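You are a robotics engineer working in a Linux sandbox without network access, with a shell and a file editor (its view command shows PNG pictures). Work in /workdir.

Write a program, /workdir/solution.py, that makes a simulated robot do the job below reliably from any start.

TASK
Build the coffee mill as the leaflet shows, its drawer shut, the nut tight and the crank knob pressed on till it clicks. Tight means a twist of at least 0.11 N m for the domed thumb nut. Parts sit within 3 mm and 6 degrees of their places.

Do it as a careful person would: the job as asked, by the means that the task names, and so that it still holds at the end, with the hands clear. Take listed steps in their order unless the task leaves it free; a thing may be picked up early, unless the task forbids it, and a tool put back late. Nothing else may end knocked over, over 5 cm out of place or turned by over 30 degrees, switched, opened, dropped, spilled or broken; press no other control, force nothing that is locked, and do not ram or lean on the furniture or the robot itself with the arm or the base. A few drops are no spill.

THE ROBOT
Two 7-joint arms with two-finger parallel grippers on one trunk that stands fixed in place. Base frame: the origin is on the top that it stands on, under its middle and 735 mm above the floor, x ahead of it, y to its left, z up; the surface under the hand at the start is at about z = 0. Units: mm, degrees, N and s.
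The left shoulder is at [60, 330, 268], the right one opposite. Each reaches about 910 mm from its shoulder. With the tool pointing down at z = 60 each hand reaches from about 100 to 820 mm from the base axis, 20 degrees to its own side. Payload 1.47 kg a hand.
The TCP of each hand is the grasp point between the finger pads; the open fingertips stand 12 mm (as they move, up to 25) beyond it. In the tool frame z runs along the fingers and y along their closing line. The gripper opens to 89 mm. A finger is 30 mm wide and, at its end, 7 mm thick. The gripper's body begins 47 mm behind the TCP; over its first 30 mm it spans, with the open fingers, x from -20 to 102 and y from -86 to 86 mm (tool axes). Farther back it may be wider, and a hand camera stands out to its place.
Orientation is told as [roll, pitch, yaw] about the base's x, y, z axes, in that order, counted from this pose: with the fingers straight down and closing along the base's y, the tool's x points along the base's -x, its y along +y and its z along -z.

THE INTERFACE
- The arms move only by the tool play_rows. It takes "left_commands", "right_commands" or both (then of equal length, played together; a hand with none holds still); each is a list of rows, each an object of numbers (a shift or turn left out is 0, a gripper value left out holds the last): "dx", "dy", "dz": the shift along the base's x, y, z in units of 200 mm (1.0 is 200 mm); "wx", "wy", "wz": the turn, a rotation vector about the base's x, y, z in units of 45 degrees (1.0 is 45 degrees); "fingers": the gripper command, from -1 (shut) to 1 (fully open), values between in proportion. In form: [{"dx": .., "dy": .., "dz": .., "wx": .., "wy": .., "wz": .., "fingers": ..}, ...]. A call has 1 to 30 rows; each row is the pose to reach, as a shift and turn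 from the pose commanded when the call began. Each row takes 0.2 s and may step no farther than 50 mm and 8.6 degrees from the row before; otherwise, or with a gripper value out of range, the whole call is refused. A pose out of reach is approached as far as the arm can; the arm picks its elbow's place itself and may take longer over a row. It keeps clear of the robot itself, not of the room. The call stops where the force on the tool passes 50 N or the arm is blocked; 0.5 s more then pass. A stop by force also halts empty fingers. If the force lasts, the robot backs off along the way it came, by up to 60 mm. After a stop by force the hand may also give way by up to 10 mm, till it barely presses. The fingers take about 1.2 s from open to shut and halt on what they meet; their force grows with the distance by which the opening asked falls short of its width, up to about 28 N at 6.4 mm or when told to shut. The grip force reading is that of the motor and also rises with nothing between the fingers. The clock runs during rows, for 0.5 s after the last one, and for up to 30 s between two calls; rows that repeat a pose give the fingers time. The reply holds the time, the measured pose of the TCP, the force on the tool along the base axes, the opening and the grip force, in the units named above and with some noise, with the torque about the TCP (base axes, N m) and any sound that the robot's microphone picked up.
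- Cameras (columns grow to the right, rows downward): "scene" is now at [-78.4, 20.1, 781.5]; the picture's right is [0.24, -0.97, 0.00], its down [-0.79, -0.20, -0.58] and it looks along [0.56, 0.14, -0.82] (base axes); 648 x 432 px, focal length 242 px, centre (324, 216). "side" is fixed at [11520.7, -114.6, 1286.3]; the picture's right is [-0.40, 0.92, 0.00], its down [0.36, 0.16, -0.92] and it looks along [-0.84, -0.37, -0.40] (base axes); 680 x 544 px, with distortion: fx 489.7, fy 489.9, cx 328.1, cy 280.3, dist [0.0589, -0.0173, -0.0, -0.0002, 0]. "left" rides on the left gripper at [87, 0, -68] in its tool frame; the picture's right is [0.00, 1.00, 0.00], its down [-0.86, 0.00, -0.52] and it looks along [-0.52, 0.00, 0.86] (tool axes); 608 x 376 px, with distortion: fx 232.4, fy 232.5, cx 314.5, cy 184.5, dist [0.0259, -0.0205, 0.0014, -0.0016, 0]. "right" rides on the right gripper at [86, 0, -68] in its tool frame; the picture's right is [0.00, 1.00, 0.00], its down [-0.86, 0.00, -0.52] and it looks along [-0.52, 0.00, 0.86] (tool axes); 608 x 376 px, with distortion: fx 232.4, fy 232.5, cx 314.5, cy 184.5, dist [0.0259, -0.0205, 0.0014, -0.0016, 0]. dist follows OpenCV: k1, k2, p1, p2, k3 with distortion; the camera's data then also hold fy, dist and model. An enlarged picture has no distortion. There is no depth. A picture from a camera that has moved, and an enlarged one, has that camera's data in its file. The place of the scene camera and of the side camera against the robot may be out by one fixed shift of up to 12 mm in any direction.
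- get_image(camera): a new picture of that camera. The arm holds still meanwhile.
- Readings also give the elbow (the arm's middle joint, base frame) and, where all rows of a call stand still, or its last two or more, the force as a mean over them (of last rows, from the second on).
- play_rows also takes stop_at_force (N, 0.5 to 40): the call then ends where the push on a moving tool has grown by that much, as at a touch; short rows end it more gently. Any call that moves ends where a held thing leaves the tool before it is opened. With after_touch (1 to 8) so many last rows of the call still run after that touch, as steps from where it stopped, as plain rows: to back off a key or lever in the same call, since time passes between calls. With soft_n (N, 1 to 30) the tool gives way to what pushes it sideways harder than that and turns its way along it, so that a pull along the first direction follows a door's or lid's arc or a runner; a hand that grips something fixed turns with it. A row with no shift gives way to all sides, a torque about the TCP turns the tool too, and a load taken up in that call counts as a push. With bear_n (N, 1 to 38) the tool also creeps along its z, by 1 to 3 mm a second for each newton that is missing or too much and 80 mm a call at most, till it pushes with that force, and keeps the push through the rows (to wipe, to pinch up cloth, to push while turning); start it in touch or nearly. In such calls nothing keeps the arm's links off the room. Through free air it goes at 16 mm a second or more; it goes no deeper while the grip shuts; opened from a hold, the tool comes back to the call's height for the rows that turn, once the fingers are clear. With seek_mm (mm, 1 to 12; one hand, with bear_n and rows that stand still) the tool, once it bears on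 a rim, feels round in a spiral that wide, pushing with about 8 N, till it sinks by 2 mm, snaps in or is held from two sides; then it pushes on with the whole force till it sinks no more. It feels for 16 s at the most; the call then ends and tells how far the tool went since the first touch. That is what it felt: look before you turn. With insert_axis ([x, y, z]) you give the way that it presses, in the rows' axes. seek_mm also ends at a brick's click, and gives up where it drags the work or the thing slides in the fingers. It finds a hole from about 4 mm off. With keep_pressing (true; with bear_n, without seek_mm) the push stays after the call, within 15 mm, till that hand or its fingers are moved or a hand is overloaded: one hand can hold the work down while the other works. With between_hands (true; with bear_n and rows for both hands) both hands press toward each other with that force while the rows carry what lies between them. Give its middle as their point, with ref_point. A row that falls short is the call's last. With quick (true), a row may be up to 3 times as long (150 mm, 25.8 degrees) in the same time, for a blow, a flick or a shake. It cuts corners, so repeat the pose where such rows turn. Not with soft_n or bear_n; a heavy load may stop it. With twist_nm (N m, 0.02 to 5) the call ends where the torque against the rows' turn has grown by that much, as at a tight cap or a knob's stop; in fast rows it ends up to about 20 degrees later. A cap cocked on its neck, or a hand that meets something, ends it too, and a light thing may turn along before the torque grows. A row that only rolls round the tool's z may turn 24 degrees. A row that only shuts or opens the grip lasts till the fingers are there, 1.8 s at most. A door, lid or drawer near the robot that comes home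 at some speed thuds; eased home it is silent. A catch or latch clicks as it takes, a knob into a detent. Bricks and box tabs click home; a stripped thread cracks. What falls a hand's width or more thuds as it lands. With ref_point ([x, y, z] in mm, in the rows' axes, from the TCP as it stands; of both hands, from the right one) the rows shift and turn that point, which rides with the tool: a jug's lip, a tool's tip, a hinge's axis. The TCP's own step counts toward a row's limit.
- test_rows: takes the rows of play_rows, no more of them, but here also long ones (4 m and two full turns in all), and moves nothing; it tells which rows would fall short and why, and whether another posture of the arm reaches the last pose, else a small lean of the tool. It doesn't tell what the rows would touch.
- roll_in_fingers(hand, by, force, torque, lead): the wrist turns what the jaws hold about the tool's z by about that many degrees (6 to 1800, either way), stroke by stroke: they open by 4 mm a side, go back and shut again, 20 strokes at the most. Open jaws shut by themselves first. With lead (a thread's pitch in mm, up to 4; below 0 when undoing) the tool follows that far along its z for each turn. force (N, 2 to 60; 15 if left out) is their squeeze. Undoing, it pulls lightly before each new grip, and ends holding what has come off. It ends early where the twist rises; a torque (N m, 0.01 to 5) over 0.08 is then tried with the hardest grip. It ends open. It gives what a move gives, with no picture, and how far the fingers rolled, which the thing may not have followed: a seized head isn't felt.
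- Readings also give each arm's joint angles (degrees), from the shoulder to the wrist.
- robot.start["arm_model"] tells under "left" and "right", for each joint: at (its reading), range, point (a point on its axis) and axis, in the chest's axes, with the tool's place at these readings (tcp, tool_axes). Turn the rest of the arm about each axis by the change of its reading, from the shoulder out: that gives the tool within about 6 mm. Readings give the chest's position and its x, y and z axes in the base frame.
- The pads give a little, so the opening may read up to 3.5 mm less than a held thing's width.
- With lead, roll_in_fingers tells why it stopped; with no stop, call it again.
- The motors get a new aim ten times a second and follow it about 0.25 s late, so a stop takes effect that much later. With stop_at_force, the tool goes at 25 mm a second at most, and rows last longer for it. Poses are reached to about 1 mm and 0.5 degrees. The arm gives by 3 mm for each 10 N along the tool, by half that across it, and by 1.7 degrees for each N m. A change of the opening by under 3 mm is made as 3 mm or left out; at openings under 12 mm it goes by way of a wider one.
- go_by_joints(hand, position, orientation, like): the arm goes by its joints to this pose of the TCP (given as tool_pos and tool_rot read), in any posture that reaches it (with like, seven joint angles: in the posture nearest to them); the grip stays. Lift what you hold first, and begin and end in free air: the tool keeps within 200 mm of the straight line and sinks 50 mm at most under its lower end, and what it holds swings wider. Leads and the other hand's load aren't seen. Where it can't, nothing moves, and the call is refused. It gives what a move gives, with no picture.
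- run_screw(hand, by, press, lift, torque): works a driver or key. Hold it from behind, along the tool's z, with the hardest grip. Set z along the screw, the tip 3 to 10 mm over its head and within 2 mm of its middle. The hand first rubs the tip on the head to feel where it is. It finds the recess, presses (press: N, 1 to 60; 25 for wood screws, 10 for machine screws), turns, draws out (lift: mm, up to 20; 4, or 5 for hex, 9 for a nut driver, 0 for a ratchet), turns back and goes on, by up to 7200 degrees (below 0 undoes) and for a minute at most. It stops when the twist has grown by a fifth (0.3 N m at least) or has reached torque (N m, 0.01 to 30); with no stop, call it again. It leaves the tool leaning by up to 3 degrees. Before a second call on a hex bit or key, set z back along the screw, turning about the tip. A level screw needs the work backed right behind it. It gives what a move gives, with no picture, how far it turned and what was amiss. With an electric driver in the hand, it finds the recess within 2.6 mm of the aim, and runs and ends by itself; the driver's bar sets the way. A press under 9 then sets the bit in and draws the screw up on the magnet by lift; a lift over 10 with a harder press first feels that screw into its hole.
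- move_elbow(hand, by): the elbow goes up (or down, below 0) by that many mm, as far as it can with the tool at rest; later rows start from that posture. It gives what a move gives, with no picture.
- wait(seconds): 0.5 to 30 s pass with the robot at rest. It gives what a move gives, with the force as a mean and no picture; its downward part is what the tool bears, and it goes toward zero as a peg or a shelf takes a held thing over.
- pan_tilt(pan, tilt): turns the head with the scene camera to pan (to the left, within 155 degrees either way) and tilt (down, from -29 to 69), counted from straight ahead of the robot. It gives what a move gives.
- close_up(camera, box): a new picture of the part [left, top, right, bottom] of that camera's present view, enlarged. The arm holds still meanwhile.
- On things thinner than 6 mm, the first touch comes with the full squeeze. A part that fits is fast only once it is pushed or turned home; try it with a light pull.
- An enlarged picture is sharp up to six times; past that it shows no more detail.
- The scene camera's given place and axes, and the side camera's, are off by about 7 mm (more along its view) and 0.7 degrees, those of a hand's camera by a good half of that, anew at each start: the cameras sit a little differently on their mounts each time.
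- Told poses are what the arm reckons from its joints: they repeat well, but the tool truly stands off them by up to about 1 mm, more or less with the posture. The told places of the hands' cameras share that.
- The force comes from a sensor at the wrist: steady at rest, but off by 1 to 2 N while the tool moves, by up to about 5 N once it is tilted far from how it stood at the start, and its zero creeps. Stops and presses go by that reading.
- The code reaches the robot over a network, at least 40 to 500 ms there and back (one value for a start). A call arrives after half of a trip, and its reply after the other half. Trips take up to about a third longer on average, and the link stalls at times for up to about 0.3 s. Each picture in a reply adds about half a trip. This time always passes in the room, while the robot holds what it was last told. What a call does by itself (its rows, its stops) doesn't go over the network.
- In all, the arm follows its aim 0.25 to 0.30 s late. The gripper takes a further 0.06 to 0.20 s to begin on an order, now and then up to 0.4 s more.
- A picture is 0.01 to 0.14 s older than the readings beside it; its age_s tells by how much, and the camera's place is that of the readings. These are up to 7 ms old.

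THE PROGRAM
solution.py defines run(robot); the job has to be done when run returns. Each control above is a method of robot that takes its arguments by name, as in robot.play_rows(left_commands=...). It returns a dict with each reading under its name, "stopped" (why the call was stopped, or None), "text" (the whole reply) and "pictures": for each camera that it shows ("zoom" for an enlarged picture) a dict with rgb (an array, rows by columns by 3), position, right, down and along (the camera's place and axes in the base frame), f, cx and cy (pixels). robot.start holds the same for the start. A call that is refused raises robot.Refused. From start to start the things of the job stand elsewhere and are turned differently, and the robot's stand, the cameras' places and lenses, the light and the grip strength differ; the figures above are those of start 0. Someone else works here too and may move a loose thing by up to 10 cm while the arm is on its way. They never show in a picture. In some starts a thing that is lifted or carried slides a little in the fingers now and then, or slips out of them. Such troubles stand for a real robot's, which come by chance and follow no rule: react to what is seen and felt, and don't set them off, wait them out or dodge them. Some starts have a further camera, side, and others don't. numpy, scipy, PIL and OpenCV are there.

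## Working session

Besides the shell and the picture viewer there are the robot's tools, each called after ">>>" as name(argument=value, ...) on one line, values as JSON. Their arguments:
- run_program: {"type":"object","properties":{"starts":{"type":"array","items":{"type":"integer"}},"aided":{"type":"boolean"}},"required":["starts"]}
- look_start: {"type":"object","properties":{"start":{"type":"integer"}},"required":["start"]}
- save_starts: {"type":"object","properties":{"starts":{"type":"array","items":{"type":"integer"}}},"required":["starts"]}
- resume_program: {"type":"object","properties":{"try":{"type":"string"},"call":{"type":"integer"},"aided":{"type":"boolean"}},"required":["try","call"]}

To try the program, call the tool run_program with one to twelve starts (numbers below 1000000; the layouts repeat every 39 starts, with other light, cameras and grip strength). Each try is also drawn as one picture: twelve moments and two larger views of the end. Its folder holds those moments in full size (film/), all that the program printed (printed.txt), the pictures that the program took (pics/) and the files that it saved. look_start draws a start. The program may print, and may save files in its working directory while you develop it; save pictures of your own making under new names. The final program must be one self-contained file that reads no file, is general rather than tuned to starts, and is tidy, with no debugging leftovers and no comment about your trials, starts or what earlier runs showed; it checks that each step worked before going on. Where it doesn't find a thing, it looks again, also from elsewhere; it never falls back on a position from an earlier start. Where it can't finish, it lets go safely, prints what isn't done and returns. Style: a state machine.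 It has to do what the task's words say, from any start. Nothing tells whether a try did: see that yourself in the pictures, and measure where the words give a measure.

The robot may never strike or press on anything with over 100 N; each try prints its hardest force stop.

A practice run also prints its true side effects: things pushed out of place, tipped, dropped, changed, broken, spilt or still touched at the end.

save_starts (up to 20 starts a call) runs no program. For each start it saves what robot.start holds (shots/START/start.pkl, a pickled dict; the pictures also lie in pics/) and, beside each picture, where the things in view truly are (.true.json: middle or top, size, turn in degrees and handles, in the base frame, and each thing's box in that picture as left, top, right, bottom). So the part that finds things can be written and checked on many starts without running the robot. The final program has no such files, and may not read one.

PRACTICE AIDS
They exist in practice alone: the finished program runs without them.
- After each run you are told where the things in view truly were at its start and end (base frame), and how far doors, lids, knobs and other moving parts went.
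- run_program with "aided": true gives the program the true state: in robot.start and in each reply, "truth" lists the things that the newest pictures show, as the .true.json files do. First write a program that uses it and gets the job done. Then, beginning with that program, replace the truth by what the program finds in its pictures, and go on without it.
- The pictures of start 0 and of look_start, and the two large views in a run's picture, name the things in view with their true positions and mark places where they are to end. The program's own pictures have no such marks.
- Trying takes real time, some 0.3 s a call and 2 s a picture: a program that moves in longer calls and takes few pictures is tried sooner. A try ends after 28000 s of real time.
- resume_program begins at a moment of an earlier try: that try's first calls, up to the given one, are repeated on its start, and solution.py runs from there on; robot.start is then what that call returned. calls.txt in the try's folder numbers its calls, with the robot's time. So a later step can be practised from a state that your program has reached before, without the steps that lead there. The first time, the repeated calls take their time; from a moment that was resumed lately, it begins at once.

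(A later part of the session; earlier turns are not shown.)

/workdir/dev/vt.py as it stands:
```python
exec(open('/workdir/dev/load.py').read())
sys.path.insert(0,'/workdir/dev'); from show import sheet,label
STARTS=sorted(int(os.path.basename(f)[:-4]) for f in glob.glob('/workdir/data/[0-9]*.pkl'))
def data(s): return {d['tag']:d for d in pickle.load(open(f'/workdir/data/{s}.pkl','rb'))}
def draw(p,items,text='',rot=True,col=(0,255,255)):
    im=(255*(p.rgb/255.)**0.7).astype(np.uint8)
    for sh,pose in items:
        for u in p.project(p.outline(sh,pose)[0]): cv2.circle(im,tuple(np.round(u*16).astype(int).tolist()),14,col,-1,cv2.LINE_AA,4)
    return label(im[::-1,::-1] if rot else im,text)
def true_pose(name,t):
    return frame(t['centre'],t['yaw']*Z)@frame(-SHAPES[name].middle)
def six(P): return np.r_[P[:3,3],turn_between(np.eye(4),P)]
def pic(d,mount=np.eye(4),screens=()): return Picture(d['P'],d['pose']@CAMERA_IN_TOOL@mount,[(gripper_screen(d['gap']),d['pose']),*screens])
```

```bash
cd /workdir; cat dev/trace.py dev/build.sh dev/ed.py dev/v.py dev/re_.py; ls dev runs | head -100
```

```text
# dev only: logging, overlays and checkpoints round the real program
import pickle,time,os,sys,traceback,glob
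np.set_printoptions(suppress=True,precision=2,linewidth=250)
_T0=time.time(); _LOG=open('log.txt','w',1); _N=[0,0,0.0]; _TRUTH={}; _print=print
_TN={'grounds drawer':'drawer','mill spindle':'spindle','cone burr':'cone','ring burr':'ring burr','bean hopper':'hopper','copper hopper lid':'lid','setting ring':'setting ring','mill crank':'crank','domed thumb nut':'nut','wooden crank knob':'knob','coffee mill leaflet':'easel','inlaid mill case':'case','coffee mill board':'board'}
def log(*a): _LOG.write(' '.join(map(str,a))+'\n')
def print(*a):
    log('##',*a)
    if str(a[0]).startswith(("Not done","The coffee")): _print(str(a[0])[:60])
def _r(v,n=1): return '['+' '.join(('%.'+str(n)+'f')%x for x in np.ravel(v))+']'
def _p(P): return _r(P[:3,3])+' y%.1f t%.1f'%(heading(P[:3,0]),from_vertical(P[:3,2]))
class _Spy:
    def __init__(s,robot,start): s.r,s.Refused,s.start=robot,robot.Refused,start
    def __getattr__(s,name):
        def f(**kw):
            try: r=getattr(s.r,name)(**kw)
            except s.Refused as e: log('   REFUSED',name,e); raise
            finally: _N[0]+=1
            if 'pictures' in r and name in('close_up','get_image'):
                _TRUTH.clear(); _TRUTH.update({_TN.get(t['name'],t['name']):t for t in r.get('truth') or []})
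            if name in('play_rows','go_by_joints','roll_in_fingers') or name=='wait' and ('heard' in r['text'] or r['stopped']):
                h=kw.get('hand') or ('right' if 'right_commands' in kw else 'left'); _N[2]=r['time']
                extra=[l for l in r['text'].split('\n') if l and not l.startswith(('time','left_','right_','chest','head pan','stopped')) and 'joints allow' not in l and 'stops so far' not in l]
                st=r['stopped']; st='' if not st else 'TOUCH' if 'as much as was asked' in st else st
                log('    %d %s %s%s%s t%.0f'%(_N[0],h[0],name[:4],len(kw.get(h+'_commands',[])) or '','f' if 'stop_at_force' in kw else '',r['time']),_r(r[h+'_tool_pos']),_r(r[h+'_tool_rot'],0),'F',_r(r[h+'_force']),'g',r[h+'_finger_gap'],st,*extra)
            return r
        return f
_last={}
def _draw(pic,items,tag):
    im=(255*(pic.rgb/255.)**0.7).astype(np.uint8)
    for sh,pose in items:
        for u in pic.project(pic.outline(sh,pose)[0]): cv2.circle(im,tuple(np.round(u*16).astype(int).tolist()),14,(0,255,255),-1,cv2.LINE_AA,4)
    im=np.ascontiguousarray(im[::-1,::-1,::-1])
    cv2.putText(im,tag,(4,18),0,.6,(0,0,0),3); cv2.putText(im,tag,(4,18),0,.6,(0,255,255),1)
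    os.makedirs('v',exist_ok=True); cv2.imwrite('v/%03d.jpg'%_N[1],im)
_shoot=Eye.shoot
def _shoot2(self,*a,**k):
    p=_shoot(self,*a,**k); _N[1]+=1; _last['pic']=p; h=self.hand
    _last['ctx']=dict(rgb=p.rgb.astype(np.uint8),f=p.focal,cx=p.centre[0]+.5,cy=p.centre[1]+.5,tool=h.pose,gap=h.gap,mount=self.mount,bench=dict(self.bench),load=h.load,load_pose=h.load_pose,load_gap=h.load_gap,truth=dict(_TRUTH),side=h.side)
    os.makedirs('k',exist_ok=True); pickle.dump(_last['ctx'],open('k/%03d.pkl'%_N[1],'wb')); return p
Eye.shoot=_shoot2
def _watch(method,name_of,shape_of=None):
    f=getattr(Eye,method)
    def g(self,*a,**k):
        t=time.process_time(); before=self.hand.load_pose; out=f(self,*a,**k); pose,agr=out[:2]; name=name_of(self,a)
        world=self.hand.pose@pose if method=='load' else pose; o=''
        if method=='load': d=pose@inverse(before); o='moved %s %s'%(_r(carry(d,(0,0,20))-(0,0,20)),_r(turn_between(np.eye(4),d)))
        if name in _TRUTH: T=_TRUTH[name]; o+=' | err %s true y%s t%s'%(_r(middle_of(name,world)-T['centre']),T['yaw'],T['tilt'])
        log('  P%d %s %s %.2f'%(_N[1],method,name,agr),_p(world),o,'%.1fs'%(time.process_time()-t))
        _draw(_last['pic'],[(shape_of or (PARTS[name].looks if method=='loose' else SHAPES[name]),world)],'%d %s %s %.2f'%(_N[1],method,name,agr))
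        pickle.dump(dict(_last['ctx'],method=method,name=name,args=a,out=out),open('k/%03d.pkl'%_N[1],'wb')); return out
    setattr(Eye,method,g)
_watch('case',lambda s,a:'case',CASE_TOP); _watch('spindle',lambda s,a:'spindle'); _watch('crank',lambda s,a:'crank')
_watch('load',lambda s,a:s.hand.load); _watch('seated',lambda s,a:a[0]); _watch('loose',lambda s,a:a[0])
_cand=Eye.candidates
def _cand2(self,picture,name,*a):
    out=_cand(self,picture,name,*a)
    if len(a[0])>1: log('  P%d candidates'%_N[1],name,*['%.2f %s t%.0f'%(m,_r(middle_of(name,p),0),from_vertical(p[:3,2])) for m,p in out[:4]],'true',_TRUTH.get(name,{}).get('centre'),_TRUTH.get(name,{}).get('tilt')); _draw(picture,[(SHAPES[name],p) for m,p in out[:4]],'%d candidates %s'%(_N[1],name))
    return out
Eye.candidates=_cand2
def _state(st):
    f=getattr(Job,st.name.lower())
    def g(self):
        os.makedirs('c',exist_ok=True)
        class P(pickle.Pickler):
            def persistent_id(s,o): return 'robot' if o is self.robot else None
        try:
            snap=dict(state=st.name,bench=dict(self.bench),built=self.built,last_seen=self.last_seen,todo=self.todo,troubles=dict(self.troubles),part=self.part,task=self.task and vars(self.task),side=self.hand.side,mount=self.eye and self.eye.is_calibrated and self.eye.mount,hands={h.side:{k:v for k,v in vars(h).items() if k in('goal','load','load_pose','load_gap')} for h in self.hands},exits={h.side:p for h,p in self.exits.items()},pics=_N[1])
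            pickle.dump(snap,open('c/%04d_%s.pkl'%(_N[0],st.name),'wb'))
        except Exception as e: log('no checkpoint',e)
        log('%s %s call %d t%.0f real %.0f cpu %.0f'%(st.name,self.part,_N[0],_N[2],time.time()-_T0,time.process_time()))
        out=f(self)
        if st is State.PLAN and out is State.PICK:
            t=self.task; G=self.bench[t.name]@t.grasp; Q=t.place@t.grasp
            log('  plan',t.name,'final' if t.is_final else 'aside','tilt %.0f>%.0f'%tuple(np.degrees(np.arctan2(-P[2,0],-P[2,2])) for P in(G,Q)),'lift',t.lift,'w',t.width,t.opening,t.blockers,'at',_r(G[:3,3],0),'to',_r(Q[:3,3],0))
        if st is State.SURVEY: log('  survey',*['%s %s'%(n,_r(middle_of(n,self.bench[n])[:2],0)) for n in PARTS if n in self.bench])
        return out
    setattr(Job,st.name.lower(),g)
for _s in State: _state(_s)
def run(robot):
    start=dict(robot.start); s=int(os.getcwd().split('start')[-1]); state=State.FIND_BOARD; ck=None
    if 'arm_model' not in start or os.path.exists('/workdir/dev/resume.txt') and start['time']>0:
        ck=open('/workdir/dev/resume.txt').read().strip(); d=pickle.load(open(f'/workdir/shots/{s%39}/start.pkl','rb'))
        first=os.path.join(os.path.dirname(os.path.dirname(ck)),'start.pkl')
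        d=pickle.load(open(first,'rb')); start={**d,**robot.wait(seconds=0.5),'pictures':d['pictures']}; _N[0]=int(os.path.basename(ck)[:4])+1
    pickle.dump(start,open('start.pkl','wb'))
    job=Job(_Spy(robot,start))
    if ck:
        c=pickle.load(open(ck,'rb')); state=State[c['state']]; job.bench.update(c['bench']); job.built.update(c['built']); job.last_seen=c['last_seen']; job.todo=c['todo']; job.part=c['part']
        job.task=c['task'] and Plan(**c['task']); H={h.side:h for h in job.hands}; job.hand,job.helper=sorted(job.hands,key=lambda h:h.side!=c['side'])
        for k,v in c['hands'].items(): vars(H[k]).update(v)
        job.exits={H[k]:v for k,v in c['exits'].items()}; job.eye=Eye(job.hand); job.planner=Planner(job.hand,job.built)
        if c['mount'] is not False and c['mount'] is not None: job.eye.mount=c['mount']; job.eye.is_calibrated=True
    if os.path.exists('/workdir/dev/until.txt'):
        n=int(open('/workdir/dev/until.txt').read()); del job.todo[max(0,n-len(STEPS)+len(job.todo)):]
    try: job.run(state)
    except Exception: log(traceback.format_exc()); _print(traceback.format_exc()[-600:])
    log('END t%.0f real %.0f cpu %.0f'%(_N[2],time.time()-_T0,time.process_time()))
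#!/bin/bash
cd /workdir; cat src/*.py > solution.py
[ "$1" = clean ] || cat dev/trace.py >> solution.py
python3 -m py_compile solution.py && python3 -m pyflakes solution.py 2>/dev/null | head; wc -l solution.py
def sub(f,a,b,n=1):
    f='/workdir/src/'+f if '/' not in f else f
    s=open(f).read(); assert s.count(a)>=1,(f,a); assert n==0 or s.count(a)==1,('several',f,a); open(f,'w').write(s.replace(a,b))
import sys,cv2,glob,numpy as np
run=sys.argv[1]; d=glob.glob('/workdir/runs/%s'%run.replace('_','_start'))[0]; cols=int(sys.argv[2]); sc=float(sys.argv[3])
ims=[cv2.resize(cv2.imread('%s/v/%03d.jpg'%(d,int(n))),(int(608*sc),int(378*sc)),interpolation=cv2.INTER_AREA) for n in sys.argv[4:]]
while len(ims)%cols: ims.append(ims[0]*0)
cv2.imwrite('/tmp/a.png',np.vstack([np.hstack(ims[i:i+cols]) for i in range(0,len(ims),cols)]))
exec(open('/workdir/dev/vt.py').read())
class _H: pass
def eye_of(d):
    h=_H(); h.pose,h.gap,h.load,h.load_pose,h.load_gap,h.side=d['tool'],d['gap'],d['load'],d['load_pose'],d['load_gap'],d['side']; h.bench=Bench(d['bench'])
    e=Eye.__new__(Eye); e.hand,e.bench,e.mount=h,h.bench,d['mount']
    def shoot(point,size,but=()): e.pic=Picture(d,h.pose@e.mount,e.screens(but)); return e.pic
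    e.shoot=shoot; return e
def recs(pat,method,name=None):
    for f in sorted(glob.glob('/workdir/runs/%s/k/*.pkl'%pat)):
        d=pickle.load(open(f,'rb'))
        if d.get('method')==method and (name is None or d['name'] in name.split(',')): d['id']=f.split('/')[-3].replace('start','')+':'+f[-7:-4]; yield d
def r1(v,n=1): return '['+' '.join(('%.'+str(n)+'f')%x for x in np.ravel(v))+']'
def err(d,world):
    T=d['truth'].get(d['name'])
    return '' if not T else '%s tilt %.1f/%s yaw %.1f/%s'%(r1(middle_of(d['name'],world)-T['centre']),from_vertical(world[:3,2]),T['tilt'],heading(world[:3,0]),T['yaw'])
dev:
__pycache__
build.sh
c2.py
c3.py
collect.py
dry.py
e014.py
e018.py
e020.py
e021.py
e022.py
e023.py
ed.py
exp.py
fake.py
lib.py
load.py
meas1.py
meas2.py
meas3.py
meas4.py
mont.py
p.sh
par.pkl
par2.pkl
re_.py
refine.py
show.py
t1.py
t10.py
t11.py
t12.py
t13.py
t14.py
t15.py
t2.py
t3.py
t4.py
t5.py
t6.py
t7.py
t8.py
t9.py
trace.py
v.py
vis0.py
vt.py

runs:
003_start3
004_start0
005_start0
006_start0
007_start0
008_start0
009_start0
010_start0
011_start0
012_start0
013_start0
014_start0
015_start0
016_start0
017_start0
018_start0
019_start0
020_start0
021_start0
022_start0
023_start0
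024_start0
025_start1
025_start19
025_start2
025_start27
026_start1
026_start19
026_start2
026_start27
027_start10
027_start12
027_start21
027_start23
027_start24
027_start25
027_start3
027_start30
027_start36
027_start37
027_start6
027_start8
028_start1
028_start19
028_start2
028_start27
028_start30
028_start36
028_start6
028_start8
```

```bash
cd /workdir; cut -c1-230 runs/031_start2/log.txt | head -150
```

```text
FIND_BOARD None call 0 t0 real 0 cpu 0
    1 l play2 t1 [462.8 -11.6 399.5] [0 0 0] F [-0.1 0.2 -0.3] g 88.8 
    2 l go_b t5 [359.8 440.1 417.9] [0 0 -160] F [-0.2 0.2 0.0] g 88.8 
    3 r play1 t6 [422.1 -442.4 400.6] [-0 -0 -0] F [0.0 -0.1 0.1] g 88.8 
    4 r go_b t9 [359.9 -439.8 418.1] [0 0 160] F [-0.3 0.4 0.2] g 88.8 
FIND_CASE None call 6 t9 real 14 cpu 2
    7 r go_b t16 [549.8 -210.1 354.5] [0 -0 90] F [-0.1 0.0 0.2] g 88.8 
    8 r play1 t18 [549.7 -211.0 354.4] [0 -0 90] F [0.3 0.0 0.2] g 41.7 
  P2 case case 0.98 [546.2 -204.6 9.0] y-0.1 t0.0  | err [1.2 -1.9 0.0] true y0.0 t0 0.5s
SURVEY None call 12 t18 real 27 cpu 4
    13 r go_b t25 [214.8 -299.7 334.6] [0 20 -165] F [0.4 0.2 0.4] g 41.7 
    16 r go_b t28 [468.0 -279.3 335.3] [-0 20 -180] F [0.1 0.1 0.1] g 41.7 
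    19 r go_b t32 [723.4 -280.2 335.3] [-0 20 -180] F [0.6 0.5 0.1] g 41.7 
  survey drawer [408 -336] spindle [386 -159] cone [218 -194] ring burr [288 -239] hopper [696 -176] lid [871 -179] setting ring [596 -402] crank [903 -352] nut [677 -328] knob [634 -298]
CHOOSE None call 21 t32 real 75 cpu 24
PLAN None call 21 t32 real 75 cpu 24
  plan setting ring aside tilt -0>-0 lift 0.0 w 34 54 [] at [596 -402 36] to [406 -239 36]
PICK setting ring call 21 t32 real 80 cpu 26
    22 r play1 t57 [723.0 -280.1 335.1] [-0 20 -180] F [0.1 0.4 0.1] g 53.5 
    23 r go_b t60 [596.4 -402.1 100.8] [-0 0 165] F [0.4 0.8 0.0] g 53.5 
  P6 loose setting ring 0.87 [592.7 -401.0 9.0] y-0.4 t0.0  | err [0.7 -1.0 0.1] true y-11.0 t0 0.4s
    26 r play1 t63 [592.4 -401.5 100.8] [-0 0 165] F [0.1 0.2 0.4] g 53.5 
    27 r play14f t67 [593.0 -401.0 35.8] [-0 0 165] F [0.0 -0.3 -0.1] g 53.5 
    28 r play5 t69 [592.7 -401.4 35.7] [-0 0 165] F [-0.1 0.2 -0.3] g 53.5 
    29 r play1 t70 [592.7 -401.3 35.6] [-0 0 165] F [-0.3 0.2 0.0] g 33.9 
    30 r play1 t71 [592.3 -401.2 55.3] [-0 0 165] F [0.0 -0.2 -0.7] g 33.9 
SET_ASIDE setting ring call 30 t71 real 119 cpu 27
    31 r go_b t73 [502.3 -294.7 155.5] [0 0 -154] F [0.0 0.1 -0.7] g 33.9 
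    32 r go_b t74 [445.8 -257.7 155.7] [0 -0 -134] F [0.2 0.1 -0.4] g 33.9 
    33 r go_b t75 [406.5 -239.7 65.9] [0 0 -120] F [-0.2 0.2 -0.5] g 33.9 
  P7 load setting ring 0.86 [406.3 -240.3 39.9] y75.0 t0.2 moved [-0.7 0.1 -0.9] [0.1 -0.2 0.0] | err [1.3 -1.3 1.0] true y65.0 t0 0.9s
    36 r play1 t79 [405.9 -239.4 49.5] [0 0 -120] F [-0.1 0.2 -0.4] g 33.9 
    37 r play11f t81 [406.6 -239.0 35.6] [0 0 -120] F [-0.1 -0.2 -0.1] g 33.9 TOUCH
    38 r play1 t83 [406.6 -239.0 35.6] [0 0 -120] F [0.2 0.1 -0.1] g 54.0 
    39 r play3 t84 [406.0 -239.1 100.6] [0 0 -120] F [0.5 0.3 -0.1] g 54.0 
PLAN setting ring call 39 t84 real 140 cpu 28
  plan drawer final tilt -0>0 lift 69 w 59 79 [] at [392 -335 56] to [546 -307 67]
PICK drawer call 39 t84 real 141 cpu 29
    40 r play1 t86 [406.4 -239.0 100.7] [0 0 -120] F [-0.1 0.1 -0.3] g 78.7 
    41 r go_b t88 [392.1 -335.4 121.4] [0 0 178] F [-0.1 -0.2 -0.2] g 78.7 
  P8 loose drawer 0.71 [369.9 -334.9 9.2] y-91.7 t0.1  | err [1.1 0.1 0.0] true y-92.0 t0 0.5s
    44 r play1 t91 [388.9 -335.5 121.2] [0 0 178] F [-0.1 0.4 -0.1] g 78.7 
    45 r play14f t94 [388.5 -335.6 56.0] [0 0 178] F [0.1 0.3 0.1] g 78.7 
    46 r play5 t96 [388.7 -335.7 56.3] [0 0 178] F [0.1 0.4 0.1] g 78.7 
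    47 r play1 t98 [388.7 -335.7 56.3] [0 0 178] F [-0.2 0.0 0.5] g 58.8 
    48 r play1 t99 [388.3 -335.5 76.5] [0 0 178] F [0.4 0.4 -1.1] g 58.8 
ALIGN drawer call 48 t99 real 159 cpu 29
    49 r go_b t101 [440.6 -327.7 156.4] [0 -0 -168] F [0.0 0.0 -0.8] g 58.8 
    50 r go_b t102 [513.2 -311.4 187.0] [0 -0 -147] F [-0.3 -0.1 -0.7] g 58.8 
    51 r go_b t104 [662.2 -247.7 187.0] [0 -0 -90] F [0.1 0.3 -1.1] g 58.8 
  P9 load drawer 0.64 [662.4 -266.7 140.1] y-0.2 t0.9 moved [-0.1 0.2 -0.3] [-0.0 1.0 -0.2] | err [1.4 -0.8 0.3] true y0.0 t0 1.1s
  P10 case case 0.90 [545.4 -202.9 9.1] y0.2 t0.0  | err [0.4 -0.2 0.1] true y0.0 t0 0.4s
    56 r go_b t111 [546.1 -350.7 166.9] [-0 -1 -90] F [0.1 -0.3 -0.6] g 58.8 
    57 r go_b t113 [545.3 -350.9 67.0] [-0 -1 -90] F [0.1 0.2 -0.7] g 58.8 
INSERT drawer call 57 t113 real 187 cpu 31
    58 r play4f t114 [545.4 -334.3 67.7] [-0 -1 -90] F [-0.3 -0.1 -0.6] g 58.8 
    59 r play5 t116 [545.6 -335.0 67.2] [-0 -1 -90] F [0.4 0.1 -0.8] g 58.8 
    60 r play15f t118 [545.3 -330.6 66.6] [-0 -1 -90] F [-0.1 -0.1 -0.9] g 58.8 TOUCH
    61 r play1 t119 [545.3 -334.2 67.4] [-0 -1 -90] F [0.2 0.2 -1.1] g 58.8 
    62 r play5 t121 [546.1 -334.1 67.2] [-0 -1 -90] F [0.2 0.0 -0.5] g 58.8 
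    63 r play14f t122 [545.9 -330.1 66.9] [-0 -1 -90] F [0.7 -1.3 -0.9] g 58.8 TOUCH
    64 r play1 t123 [546.1 -332.6 66.3] [-0 -1 -90] F [0.1 -0.3 -1.0] g 58.8 
    65 r play5 t125 [544.8 -332.5 67.2] [-0 -1 -90] F [0.3 0.3 -0.6] g 58.8 
    66 r play14f t127 [544.8 -330.6 66.8] [-0 -1 -90] F [0.8 -0.4 -0.1] g 58.8 TOUCH
    67 r play1 t128 [544.6 -333.7 67.5] [-0 -1 -90] F [0.0 0.4 -0.6] g 58.8 
    68 r play5 t130 [545.8 -333.3 66.4] [-0 -1 -90] F [0.0 -0.1 -0.7] g 58.8 
    69 r play14f t131 [545.5 -329.9 66.5] [-0 -1 -90] F [0.2 -0.8 -0.8] g 58.8 TOUCH
    70 r play1 t132 [545.3 -332.9 66.2] [-0 -1 -90] F [0.4 0.2 -0.6] g 58.8 
    71 r play5 t134 [545.2 -333.3 68.5] [-0 -1 -90] F [0.6 -0.1 -0.6] g 58.8 
    72 r play14f t137 [545.5 -304.8 67.6] [-0 -1 -90] F [-0.1 -0.2 -0.6] g 58.8 
    73 r play1 t139 [545.6 -304.8 67.6] [-0 -1 -90] F [0.1 -0.1 -0.2] g 79.2 
    74 r play3 t140 [545.3 -303.0 133.5] [-0 -1 -90] F [-0.2 0.0 -0.6] g 79.2 
CHECK drawer call 74 t140 real 232 cpu 31
    75 r play2 t141 [543.8 -303.2 172.8] [-0 -0 -98] F [-0.4 -0.1 -0.3] g 79.2 
    76 r go_b t145 [545.2 -273.7 179.0] [0 -30 90] F [0.4 0.0 -0.1] g 79.2 
  P11 case case 0.93 [546.6 -203.2 9.1] y-0.2 t0.1  | err [1.6 -0.4 0.1] true y0.0 t0 0.4s
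  P12 seated drawer 0.24 [546.4 -259.1 18.9] y0.3 t0.5  | err [2.2 66.3 2.4] true y0.0 t5 0.4s
    81 r go_b t151 [526.4 -240.5 185.8] [-0 -20 45] F [0.5 0.0 -0.2] g 79.2 
  P13 case case 0.85 [546.4 -203.0 9.1] y-0.3 t0.1  | err [1.5 -0.2 0.1] true y0.0 t0 0.4s
  P14 seated drawer 0.36 [549.5 -321.4 18.4] y0.1 t2.0  | err [4.8 3.1 3.0] true y0.0 t5 0.4s
    86 r go_b t158 [591.6 -247.3 179.2] [0 -30 150] F [0.8 -0.2 -0.3] g 79.2 
  P15 case case 0.86 [546.2 -203.5 9.1] y-0.2 t0.1  | err [1.2 -0.7 0.1] true y0.0 t0 0.4s
  P16 seated drawer 0.32 [545.3 -325.8 21.2] y-1.3 t0.8  | err [1.9 -0.9 5.4] true y0.0 t5 0.4s
## CHECK: the drawer is not seen on the mill
RECOVER drawer call 90 t158 real 262 cpu 34
CHOOSE drawer call 90 t158 real 262 cpu 34
PLAN drawer call 90 t158 real 262 cpu 34
LOCATE drawer call 90 t158 real 262 cpu 34
    91 r go_b t164 [466.8 -290.6 325.7] [0 20 -180] F [-0.1 0.6 0.2] g 79.2 
  P17 candidates drawer 0.68 [549 -294 34] t0 0.64 [549 -291 45] t90 0.64 [549 -294 34] t180 0.35 [543 -254 143] t90 true [544.0, -291.0, 41.0] 5
  P18 loose drawer 0.60 [548.1 -327.1 17.0] y-0.3 t0.7  | err [4.2 -2.1 1.1] true y0.0 t5 0.5s
  P19 loose drawer 0.68 [520.2 -321.3 72.6] y167.1 t94.3  | err [0.8 4.0 30.3] true y0.0 t5 0.5s
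  P20 loose drawer 0.89 [547.7 -328.0 61.7] y-180.0 t175.9  | err [4.1 -1.1 -1.6] true y0.0 t5 0.4s
PLAN drawer call 99 t164 real 305 cpu 49
  plan drawer aside tilt 14>10 lift 0.0 w 59 79 [] at [548 -304 42] to [397 -379 37]
PICK drawer call 99 t164 real 307 cpu 52
    100 r play1 t188 [467.1 -290.6 325.6] [0 20 -180] F [-0.1 0.6 0.4] g 79.2 
    101 r go_b t190 [547.0 -319.3 105.0] [-1 -14 90] F [0.2 0.1 0.3] g 79.2 
  P21 loose drawer 0.94 [544.6 -326.1 61.7] y179.4 t175.9  | err [1.4 0.7 -1.7] true y0.0 t5 0.5s
    104 r play1 t194 [544.1 -317.7 105.0] [-1 -14 90] F [0.1 0.1 0.5] g 79.2 
    105 r play14f t197 [544.5 -302.1 42.2] [-1 -14 90] F [-0.1 0.4 0.2] g 79.2 
    106 r play5 t199 [544.9 -301.8 42.2] [-1 -14 90] F [0.2 -0.2 -0.1] g 79.2 
    107 r play1 t201 [544.9 -301.9 42.4] [-1 -14 90] F [-0.4 -0.2 0.6] g 59.1 
    108 r play5 t203 [544.9 -302.7 142.1] [-1 -13 90] F [-0.2 0.4 -7.3] g 58.8 
SET_ASIDE drawer call 108 t203 real 331 cpu 52
    109 r go_b t205 [490.9 -337.6 167.9] [-3 -8 124] F [0.3 0.2 -8.0] g 58.8 
    110 r go_b t207 [398.0 -379.4 69.2] [-1 -10 180] F [2.1 1.9 -3.4] g 58.8 
  P22 load drawer 0.86 [414.8 -379.9 94.3] y-90.6 t171.9 moved [0.2 0.1 -0.7] [0.1 8.4 -0.0] | err [-0.6 -1.1 -0.0] true y89.0 t7 0.9s
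    113 r play2 t210 [399.4 -379.8 51.0] [-1 -18 180] F [-0.9 -0.5 -5.8] g 58.8 
    114 r play11f t212 [400.2 -379.9 49.8] [-1 -18 -180] F [-0.2 -0.2 -5.6] g 58.8 TOUCH
    115 r play1 t213 [399.6 -379.5 49.0] [0 -18 180] F [-0.1 0.1 0.0] g 79.2 
    116 r play3 t214 [419.9 -378.9 111.2] [0 -18 180] F [-0.1 0.2 0.0] g 79.2 
PLAN drawer call 116 t214 real 354 cpu 53
  plan drawer aside tilt 20>20 lift 0.0 w 59 79 [] at [394 -379 39] to [233 -383 39]
PICK drawer call 116 t214 real 355 cpu 55
    117 r play1 t217 [420.1 -379.5 111.1] [0 -18 180] F [0.0 -0.1 -0.5] g 79.2 
    118 r play1 t218 [415.8 -379.4 99.5] [0 -20 180] F [0.5 0.3 -0.1] g 79.2 
  P23 loose drawer 0.70 [418.3 -381.4 58.4] y-90.3 t179.9  | err [-4.0 -2.2 -7.3] true y89.0 t5 0.5s
    121 r play1 t221 [414.8 -381.3 99.4] [0 -20 180] F [0.3 0.0 -0.5] g 79.2 
    122 r play13f t224 [392.1 -380.9 38.1] [0 -20 180] F [0.6 -0.4 0.1] g 79.2 
    123 r play5 t226 [392.3 -380.8 38.4] [0 -20 180] F [0.4 -0.3 0.4] g 79.2 
    124 r play1 t228 [392.0 -380.7 38.6] [0 -20 179] F [1.7 2.6 0.2] g 59.6 
    125 r play1 t229 [391.3 -381.5 56.6] [0 -20 179] F [0.5 0.5 -5.2] g 58.8 
SET_ASIDE drawer call 125 t229 real 375 cpu 55
    126 r go_b t230 [262.0 -396.3 80.3] [-1 -14 153] F [8.7 -3.2 -7.1] g 59.1 stopped (right hand): the force on the tool passed its limit at 58 N (the readings are from after the stop); the commanded pose is now the measured one
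## SET_ASIDE: stopped (right hand): the force on the tool passed its limit at 58 N (the readings are from after the stop); the commanded pose is now the measured one
RECOVER drawer call 126 t230 real 379 cpu 55
SET_ASIDE drawer call 126 t230 real 379 cpu 55
    127 r play2 t232 [261.9 -395.3 79.2] [-1 -14 153] F [8.3 -4.5 -8.2] g 58.8 stopped in row 2 (right hand): the force on the tool passed its limit at 62 N (the readings are from after the stop); the commanded pose is now the mea
## SET_ASIDE: stopped in row 2 (right hand): the force on the tool passed its limit at 62 N (the readings are from after the stop); the commanded pose is now the measured one
RECOVER drawer call 127 t232 real 382 cpu 55
SET_ASIDE drawer call 127 t232 real 382 cpu 55
    128 r play2 t233 [261.7 -395.6 79.7] [-1 -14 153] F [9.6 -3.7 -8.5] g 58.8 stopped in row 2 (right hand): the force on the tool passed its limit at 60 N (the readings are from after the stop); the commanded pose is now the mea
## SET_ASIDE: stopped in row 2 (right hand): the force on the tool passed its limit at 60 N (the readings are from after the stop); the commanded pose is now the measured one
RECOVER drawer call 128 t233 real 385 cpu 55
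SET_ASIDE drawer call 128 t233 real 385 cpu 55
    129 r play2 t234 [261.5 -396.1 79.4] [-1 -14 152] F [9.1 -2.5 -7.9] g 58.8 stopped in row 2 (right hand): the force on the tool passed its limit at 62 N (the readings are from after the stop); the commanded pose is now the mea
## SET_ASIDE: stopped in row 2 (right hand): the force on the tool passed its limit at 62 N (the readings are from after the stop); the commanded pose is now the measured one
RECOVER drawer call 129 t234 real 387 cpu 55
SET_ASIDE drawer call 129 t234 real 387 cpu 55
    130 r play2 t236 [262.1 -395.6 80.3] [-1 -14 152] F [9.5 -3.3 -8.1] g 58.8 stopped in row 2 (right hand): the force on the tool passed its limit at 61 N (the readings are from after the stop); the commanded pose is now the mea
## SET_ASIDE: stopped in row 2 (right hand): the force on the tool passed its limit at 61 N (the readings are from after the stop); the commanded pose is now the measured one
RECOVER drawer call 130 t236 real 390 cpu 55
SET_ASIDE drawer call 130 t236 real 390 cpu 55
    131 r play2 t237 [262.4 -395.4 80.3] [-1 -14 152] F [8.3 -2.3 -7.8] g 58.8 stopped in row 2 (right hand): the force on the tool passed its limit at 60 N (the readings are from after the stop); the commanded pose is now the mea
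## SET_ASIDE: stopped in row 2 (right hand): the force on the tool passed its limit at 60 N (the readings are from after the stop); the commanded pose is now the measured one
RECOVER drawer call 131 t237 real 393 cpu 55
SET_ASIDE drawer call 131 t237 real 393 cpu 55
    132 r play2 t238 [262.5 -395.3 80.1] [-1 -14 151] F [9.7 -2.8 -8.1] g 58.8 stopped in row 2 (right hand): the force on the tool passed its limit at 61 N (the readings are from after the stop); the commanded pose is now the mea
## SET_ASIDE: stopped in row 2 (right hand): the force on the tool passed its limit at 61 N (the readings are from after the stop); the commanded pose is now the measured one
```

```bash
cd /workdir; grep -v '^    ' runs/031_start0/log.txt | cut -c1-200 | head -120
```

```text
FIND_BOARD None call 0 t0 real 0 cpu 1
FIND_CASE None call 6 t11 real 16 cpu 3
  P2 case case 0.98 [555.4 153.7 9.0] y-180.0 t0.0  | err [0.4 1.0 0.0] true y180.0 t0 0.5s
SURVEY None call 12 t20 real 30 cpu 4
  survey drawer [581 354] spindle [715 109] cone [747 60] ring burr [866 302] hopper [387 107] lid [245 120] setting ring [184 218] crank [229 336] nut [660 290] knob [486 296]
CHOOSE None call 21 t38 real 84 cpu 24
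PLAN None call 21 t38 real 84 cpu 24
  plan drawer final tilt -0>0 lift 48 w 59 79 [] at [566 354 56] to [555 235 67]
PICK drawer call 21 t38 real 86 cpu 25
  P6 loose drawer 0.74 [544.0 354.6 9.1] y-89.8 t0.1  | err [0.2 -0.3 -0.1] true y-90.0 t0 0.5s
ALIGN drawer call 30 t78 real 126 cpu 26
## ALIGN: the drawer slipped out of the fingers
RECOVER drawer call 31 t80 real 130 cpu 26
LOCATE drawer call 32 t83 real 133 cpu 26
  P7 candidates drawer 0.91 [546 282 34] t0 0.88 [546 285 34] t180 0.71 [564 273 34] t0 0.47 [669 402 36] t90 true [545.0, 283.0, 34.0] 0
  P8 loose drawer 0.87 [517.2 299.4 9.1] y-119.3 t0.1  | err [2.0 -0.4 -0.1] true y-119.0 t0 0.5s
  P9 loose drawer 0.98 [517.1 299.5 58.5] y60.5 t180.0  | err [1.9 -0.4 -0.3] true y-119.0 t0 0.4s
  P10 loose drawer 0.71 [599.5 253.1 9.0] y60.8 t0.1  | err [24.7 -13.2 -0.2] true y-119.0 t0 0.5s
  P11 loose drawer 0.43 [700.4 425.3 34.0] y153.7 t87.7  | err [120.8 118.2 -1.9] true y-119.0 t0 0.4s
PLAN drawer call 43 t85 real 174 cpu 41
  plan drawer aside tilt 0>-0 lift 0.0 w 59 69 [] at [534 290 37] to [740 229 37]
PICK drawer call 43 t85 real 177 cpu 43
  P12 loose drawer 0.72 [516.7 298.8 59.5] y60.4 t175.2  | err [-0.5 -0.0 -2.0] true y-119.0 t0 0.5s
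SET_ASIDE drawer call 52 t128 real 199 cpu 43
  P13 load drawer 0.67 [718.0 229.1 75.5] y89.9 t169.8 moved [3.6 -0.1 9.1] [-0.0 10.1 -0.1] | err [0.1 0.0 -8.8] true y-90.0 t5 1.0s
## SET_ASIDE: a pose was out of reach
RECOVER drawer call 60 t142 real 223 cpu 44
CHOOSE drawer call 60 t142 real 223 cpu 44
PLAN drawer call 60 t142 real 223 cpu 44
LOCATE drawer call 60 t142 real 223 cpu 44
  P14 candidates drawer 0.46 [666 399 36] t90 0.46 [597 402 36] t90 0.41 [417 399 36] t90 0.34 [648 390 45] t90 true [755.0, 229.0, 34.0] 0
  P15 loose drawer 0.43 [695.0 424.3 35.7] y91.2 t89.7  | err [-94.1 170.4 1.8] true y-90.0 t0 0.5s
  P16 loose drawer 0.35 [635.0 424.0 35.7] y89.8 t89.7  | err [-154.2 170.2 1.8] true y-90.0 t0 0.4s
  P17 loose drawer 0.39 [377.8 423.3 35.7] y-90.2 t89.7  | err [-342.9 169.7 1.8] true y-90.0 t0 0.5s
  P18 candidates drawer 0.36 [756 234 34] t0 0.34 [756 234 34] t180 0.34 [753 231 45] t90 0.31 [693 396 36] t90 true [755.0, 229.0, 34.0] 0
  P19 candidates drawer 0.44 [147 -48 25] t180 0.41 [156 -27 36] t90 0.40 [156 39 36] t90 0.38 [162 -33 45] t90 true [755.0, 229.0, 34.0] 0
  P20 loose drawer 0.26 [149.2 -80.0 49.5] y-180.0 t180.0  | err [-605.8 -274.8 -9.3] true y-90.0 t0 0.5s
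  P21 loose drawer 0.27 [132.1 -59.9 35.8] y160.7 t90.0  | err [-598.1 -254.7 1.8] true y-90.0 t0 0.5s
  P22 loose drawer 0.25 [132.1 9.3 35.8] y177.2 t90.0  | err [-598.1 -185.6 1.8] true y-90.0 t0 0.5s
  P23 candidates drawer 0.93 [756 228 34] t180 0.92 [756 228 34] t0 0.75 [777 228 34] t0 0.32 [855 396 36] t90 true [755.0, 229.0, 34.0] 0
  P24 loose drawer 0.98 [722.3 228.3 58.4] y89.8 t180.0  | err [1.5 -0.8 -0.3] true y-90.0 t0 0.4s
  P25 loose drawer 0.78 [722.6 228.3 9.0] y-90.2 t0.1  | err [1.8 -0.9 -0.2] true y-90.0 t0 0.5s
  P26 loose drawer 0.69 [816.8 228.0 9.0] y89.8 t0.2  | err [27.6 -0.9 -0.3] true y-90.0 t0 0.5s
PLAN drawer call 90 t214 real 384 cpu 104
## PLAN: no grasp was found for the drawer
RECOVER drawer call 90 t214 real 386 cpu 105
CHOOSE drawer call 90 t214 real 386 cpu 105
PLAN drawer call 90 t214 real 386 cpu 105
LOCATE drawer call 90 t214 real 386 cpu 105
  P27 candidates drawer 0.93 [756 228 34] t0 0.93 [756 228 34] t180 0.74 [777 228 34] t0 0.32 [681 411 25] t180 true [755.0, 229.0, 34.0] 0
  P28 loose drawer 0.84 [722.3 228.5 9.1] y-90.2 t0.1  | err [1.5 -0.7 -0.1] true y-90.0 t0 0.5s
  P29 loose drawer 0.98 [722.1 228.5 58.4] y89.9 t180.0  | err [1.3 -0.5 -0.3] true y-90.0 t0 0.5s
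  P30 loose drawer 0.68 [816.9 228.1 8.9] y89.8 t0.2  | err [27.7 -0.8 -0.3] true y-90.0 t0 0.5s
PLAN drawer call 99 t241 real 425 cpu 119
## PLAN: no grasp was found for the drawer
RECOVER drawer call 99 t241 real 427 cpu 120
CHOOSE drawer call 99 t241 real 427 cpu 120
PLAN drawer call 99 t241 real 427 cpu 120
LOCATE drawer call 99 t241 real 427 cpu 120
  P31 candidates drawer 0.93 [756 228 34] t0 0.93 [756 228 34] t180 0.74 [777 228 34] t0 0.33 [681 411 25] t180 true [755.0, 229.0, 34.0] 0
  P32 loose drawer 0.84 [722.3 228.5 9.1] y-90.2 t0.1  | err [1.5 -0.7 -0.1] true y-90.0 t0 0.5s
  P33 loose drawer 0.98 [722.1 228.5 58.4] y89.9 t180.0  | err [1.3 -0.6 -0.3] true y-90.0 t0 0.5s
  P34 loose drawer 0.69 [816.8 228.1 9.0] y89.8 t0.1  | err [27.7 -0.8 -0.2] true y-90.0 t0 0.5s
PLAN drawer call 108 t265 real 467 cpu 135
## PLAN: no grasp was found for the drawer
RECOVER drawer call 108 t265 real 468 cpu 137
CHOOSE drawer call 108 t265 real 468 cpu 137
PLAN drawer call 108 t265 real 468 cpu 137
LOCATE drawer call 108 t265 real 468 cpu 137
  P35 candidates drawer 0.92 [756 228 34] t0 0.92 [756 228 34] t180 0.73 [777 228 34] t0 0.32 [681 411 25] t180 true [755.0, 229.0, 34.0] 0
  P36 loose drawer 0.85 [722.4 228.5 9.1] y-90.2 t0.1  | err [1.5 -0.7 -0.1] true y-90.0 t0 0.5s
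  P37 loose drawer 0.97 [722.1 228.5 58.4] y89.9 t180.0  | err [1.3 -0.6 -0.3] true y-90.0 t0 0.5s
  P38 loose drawer 0.69 [816.8 228.1 9.0] y89.8 t0.2  | err [27.6 -0.8 -0.2] true y-90.0 t0 0.5s
PLAN drawer call 117 t290 real 509 cpu 151
## PLAN: no grasp was found for the drawer
RECOVER drawer call 117 t290 real 511 cpu 153
CHOOSE drawer call 117 t290 real 511 cpu 153
PLAN drawer call 117 t290 real 511 cpu 153
LOCATE drawer call 117 t290 real 511 cpu 153
  P39 candidates drawer 0.93 [756 228 34] t0 0.93 [756 228 34] t180 0.73 [777 228 34] t0 0.32 [681 411 25] t180 true [755.0, 229.0, 34.0] 0
  P40 loose drawer 0.85 [722.3 228.5 9.1] y-90.2 t0.1  | err [1.5 -0.7 -0.1] true y-90.0 t0 0.5s
  P41 loose drawer 0.97 [722.1 228.5 58.4] y89.9 t180.0  | err [1.3 -0.6 -0.3] true y-90.0 t0 0.5s
  P42 loose drawer 0.69 [816.8 228.1 9.0] y89.8 t0.1  | err [27.6 -0.8 -0.2] true y-90.0 t0 0.5s
PLAN drawer call 126 t316 real 550 cpu 167
## PLAN: no grasp was found for the drawer
RECOVER drawer call 126 t316 real 552 cpu 169
CHOOSE drawer call 126 t316 real 552 cpu 169
PLAN drawer call 126 t316 real 552 cpu 169
LOCATE drawer call 126 t316 real 552 cpu 169
  P43 candidates drawer 0.92 [756 228 34] t180 0.92 [756 228 34] t0 0.73 [777 228 34] t0 0.32 [681 411 25] t180 true [755.0, 229.0, 34.0] 0
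  P44 loose drawer 0.98 [722.1 228.5 58.4] y89.9 t180.0  | err [1.3 -0.6 -0.3] true y-90.0 t0 0.5s
  P45 loose drawer 0.84 [722.3 228.5 9.1] y-90.2 t0.1  | err [1.5 -0.7 -0.1] true y-90.0 t0 0.5s
  P46 loose drawer 0.69 [816.7 228.2 9.0] y89.8 t0.2  | err [27.5 -0.8 -0.2] true y-90.0 t0 0.5s
PLAN drawer call 135 t341 real 592 cpu 183
## PLAN: no grasp was found for the drawer
RECOVER drawer call 135 t341 real 594 cpu 185
CHOOSE drawer call 135 t341 real 594 cpu 185
PLAN drawer call 135 t341 real 594 cpu 185
LOCATE drawer call 135 t341 real 594 cpu 185
  P47 candidates drawer 0.93 [756 228 34] t0 0.92 [756 228 34] t180 0.73 [777 228 34] t0 0.33 [681 411 25] t180 true [755.0, 229.0, 34.0] 0
  P48 loose drawer 0.83 [722.3 228.5 9.1] y-90.2 t0.1  | err [1.5 -0.7 -0.1] true y-90.0 t0 0.5s
  P49 loose drawer 0.98 [722.1 228.5 58.4] y89.9 t180.0  | err [1.3 -0.6 -0.3] true y-90.0 t0 0.4s
  P50 loose drawer 0.68 [816.8 228.1 9.0] y89.7 t0.2  | err [27.6 -0.8 -0.2] true y-90.0 t0 0.5s
PLAN drawer call 144 t366 real 633 cpu 200
## PLAN: no grasp was found for the drawer
FINISH drawer call 144 t366 real 635 cpu 202
## Not done: put in the drawer; shut the drawer; set in the spindle; put on the cone burr; put on the ring burr; put on the hopper; put on the lid; put on the setting ring; put on the crank; put on th
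END t393 real 639 cpu 202
```

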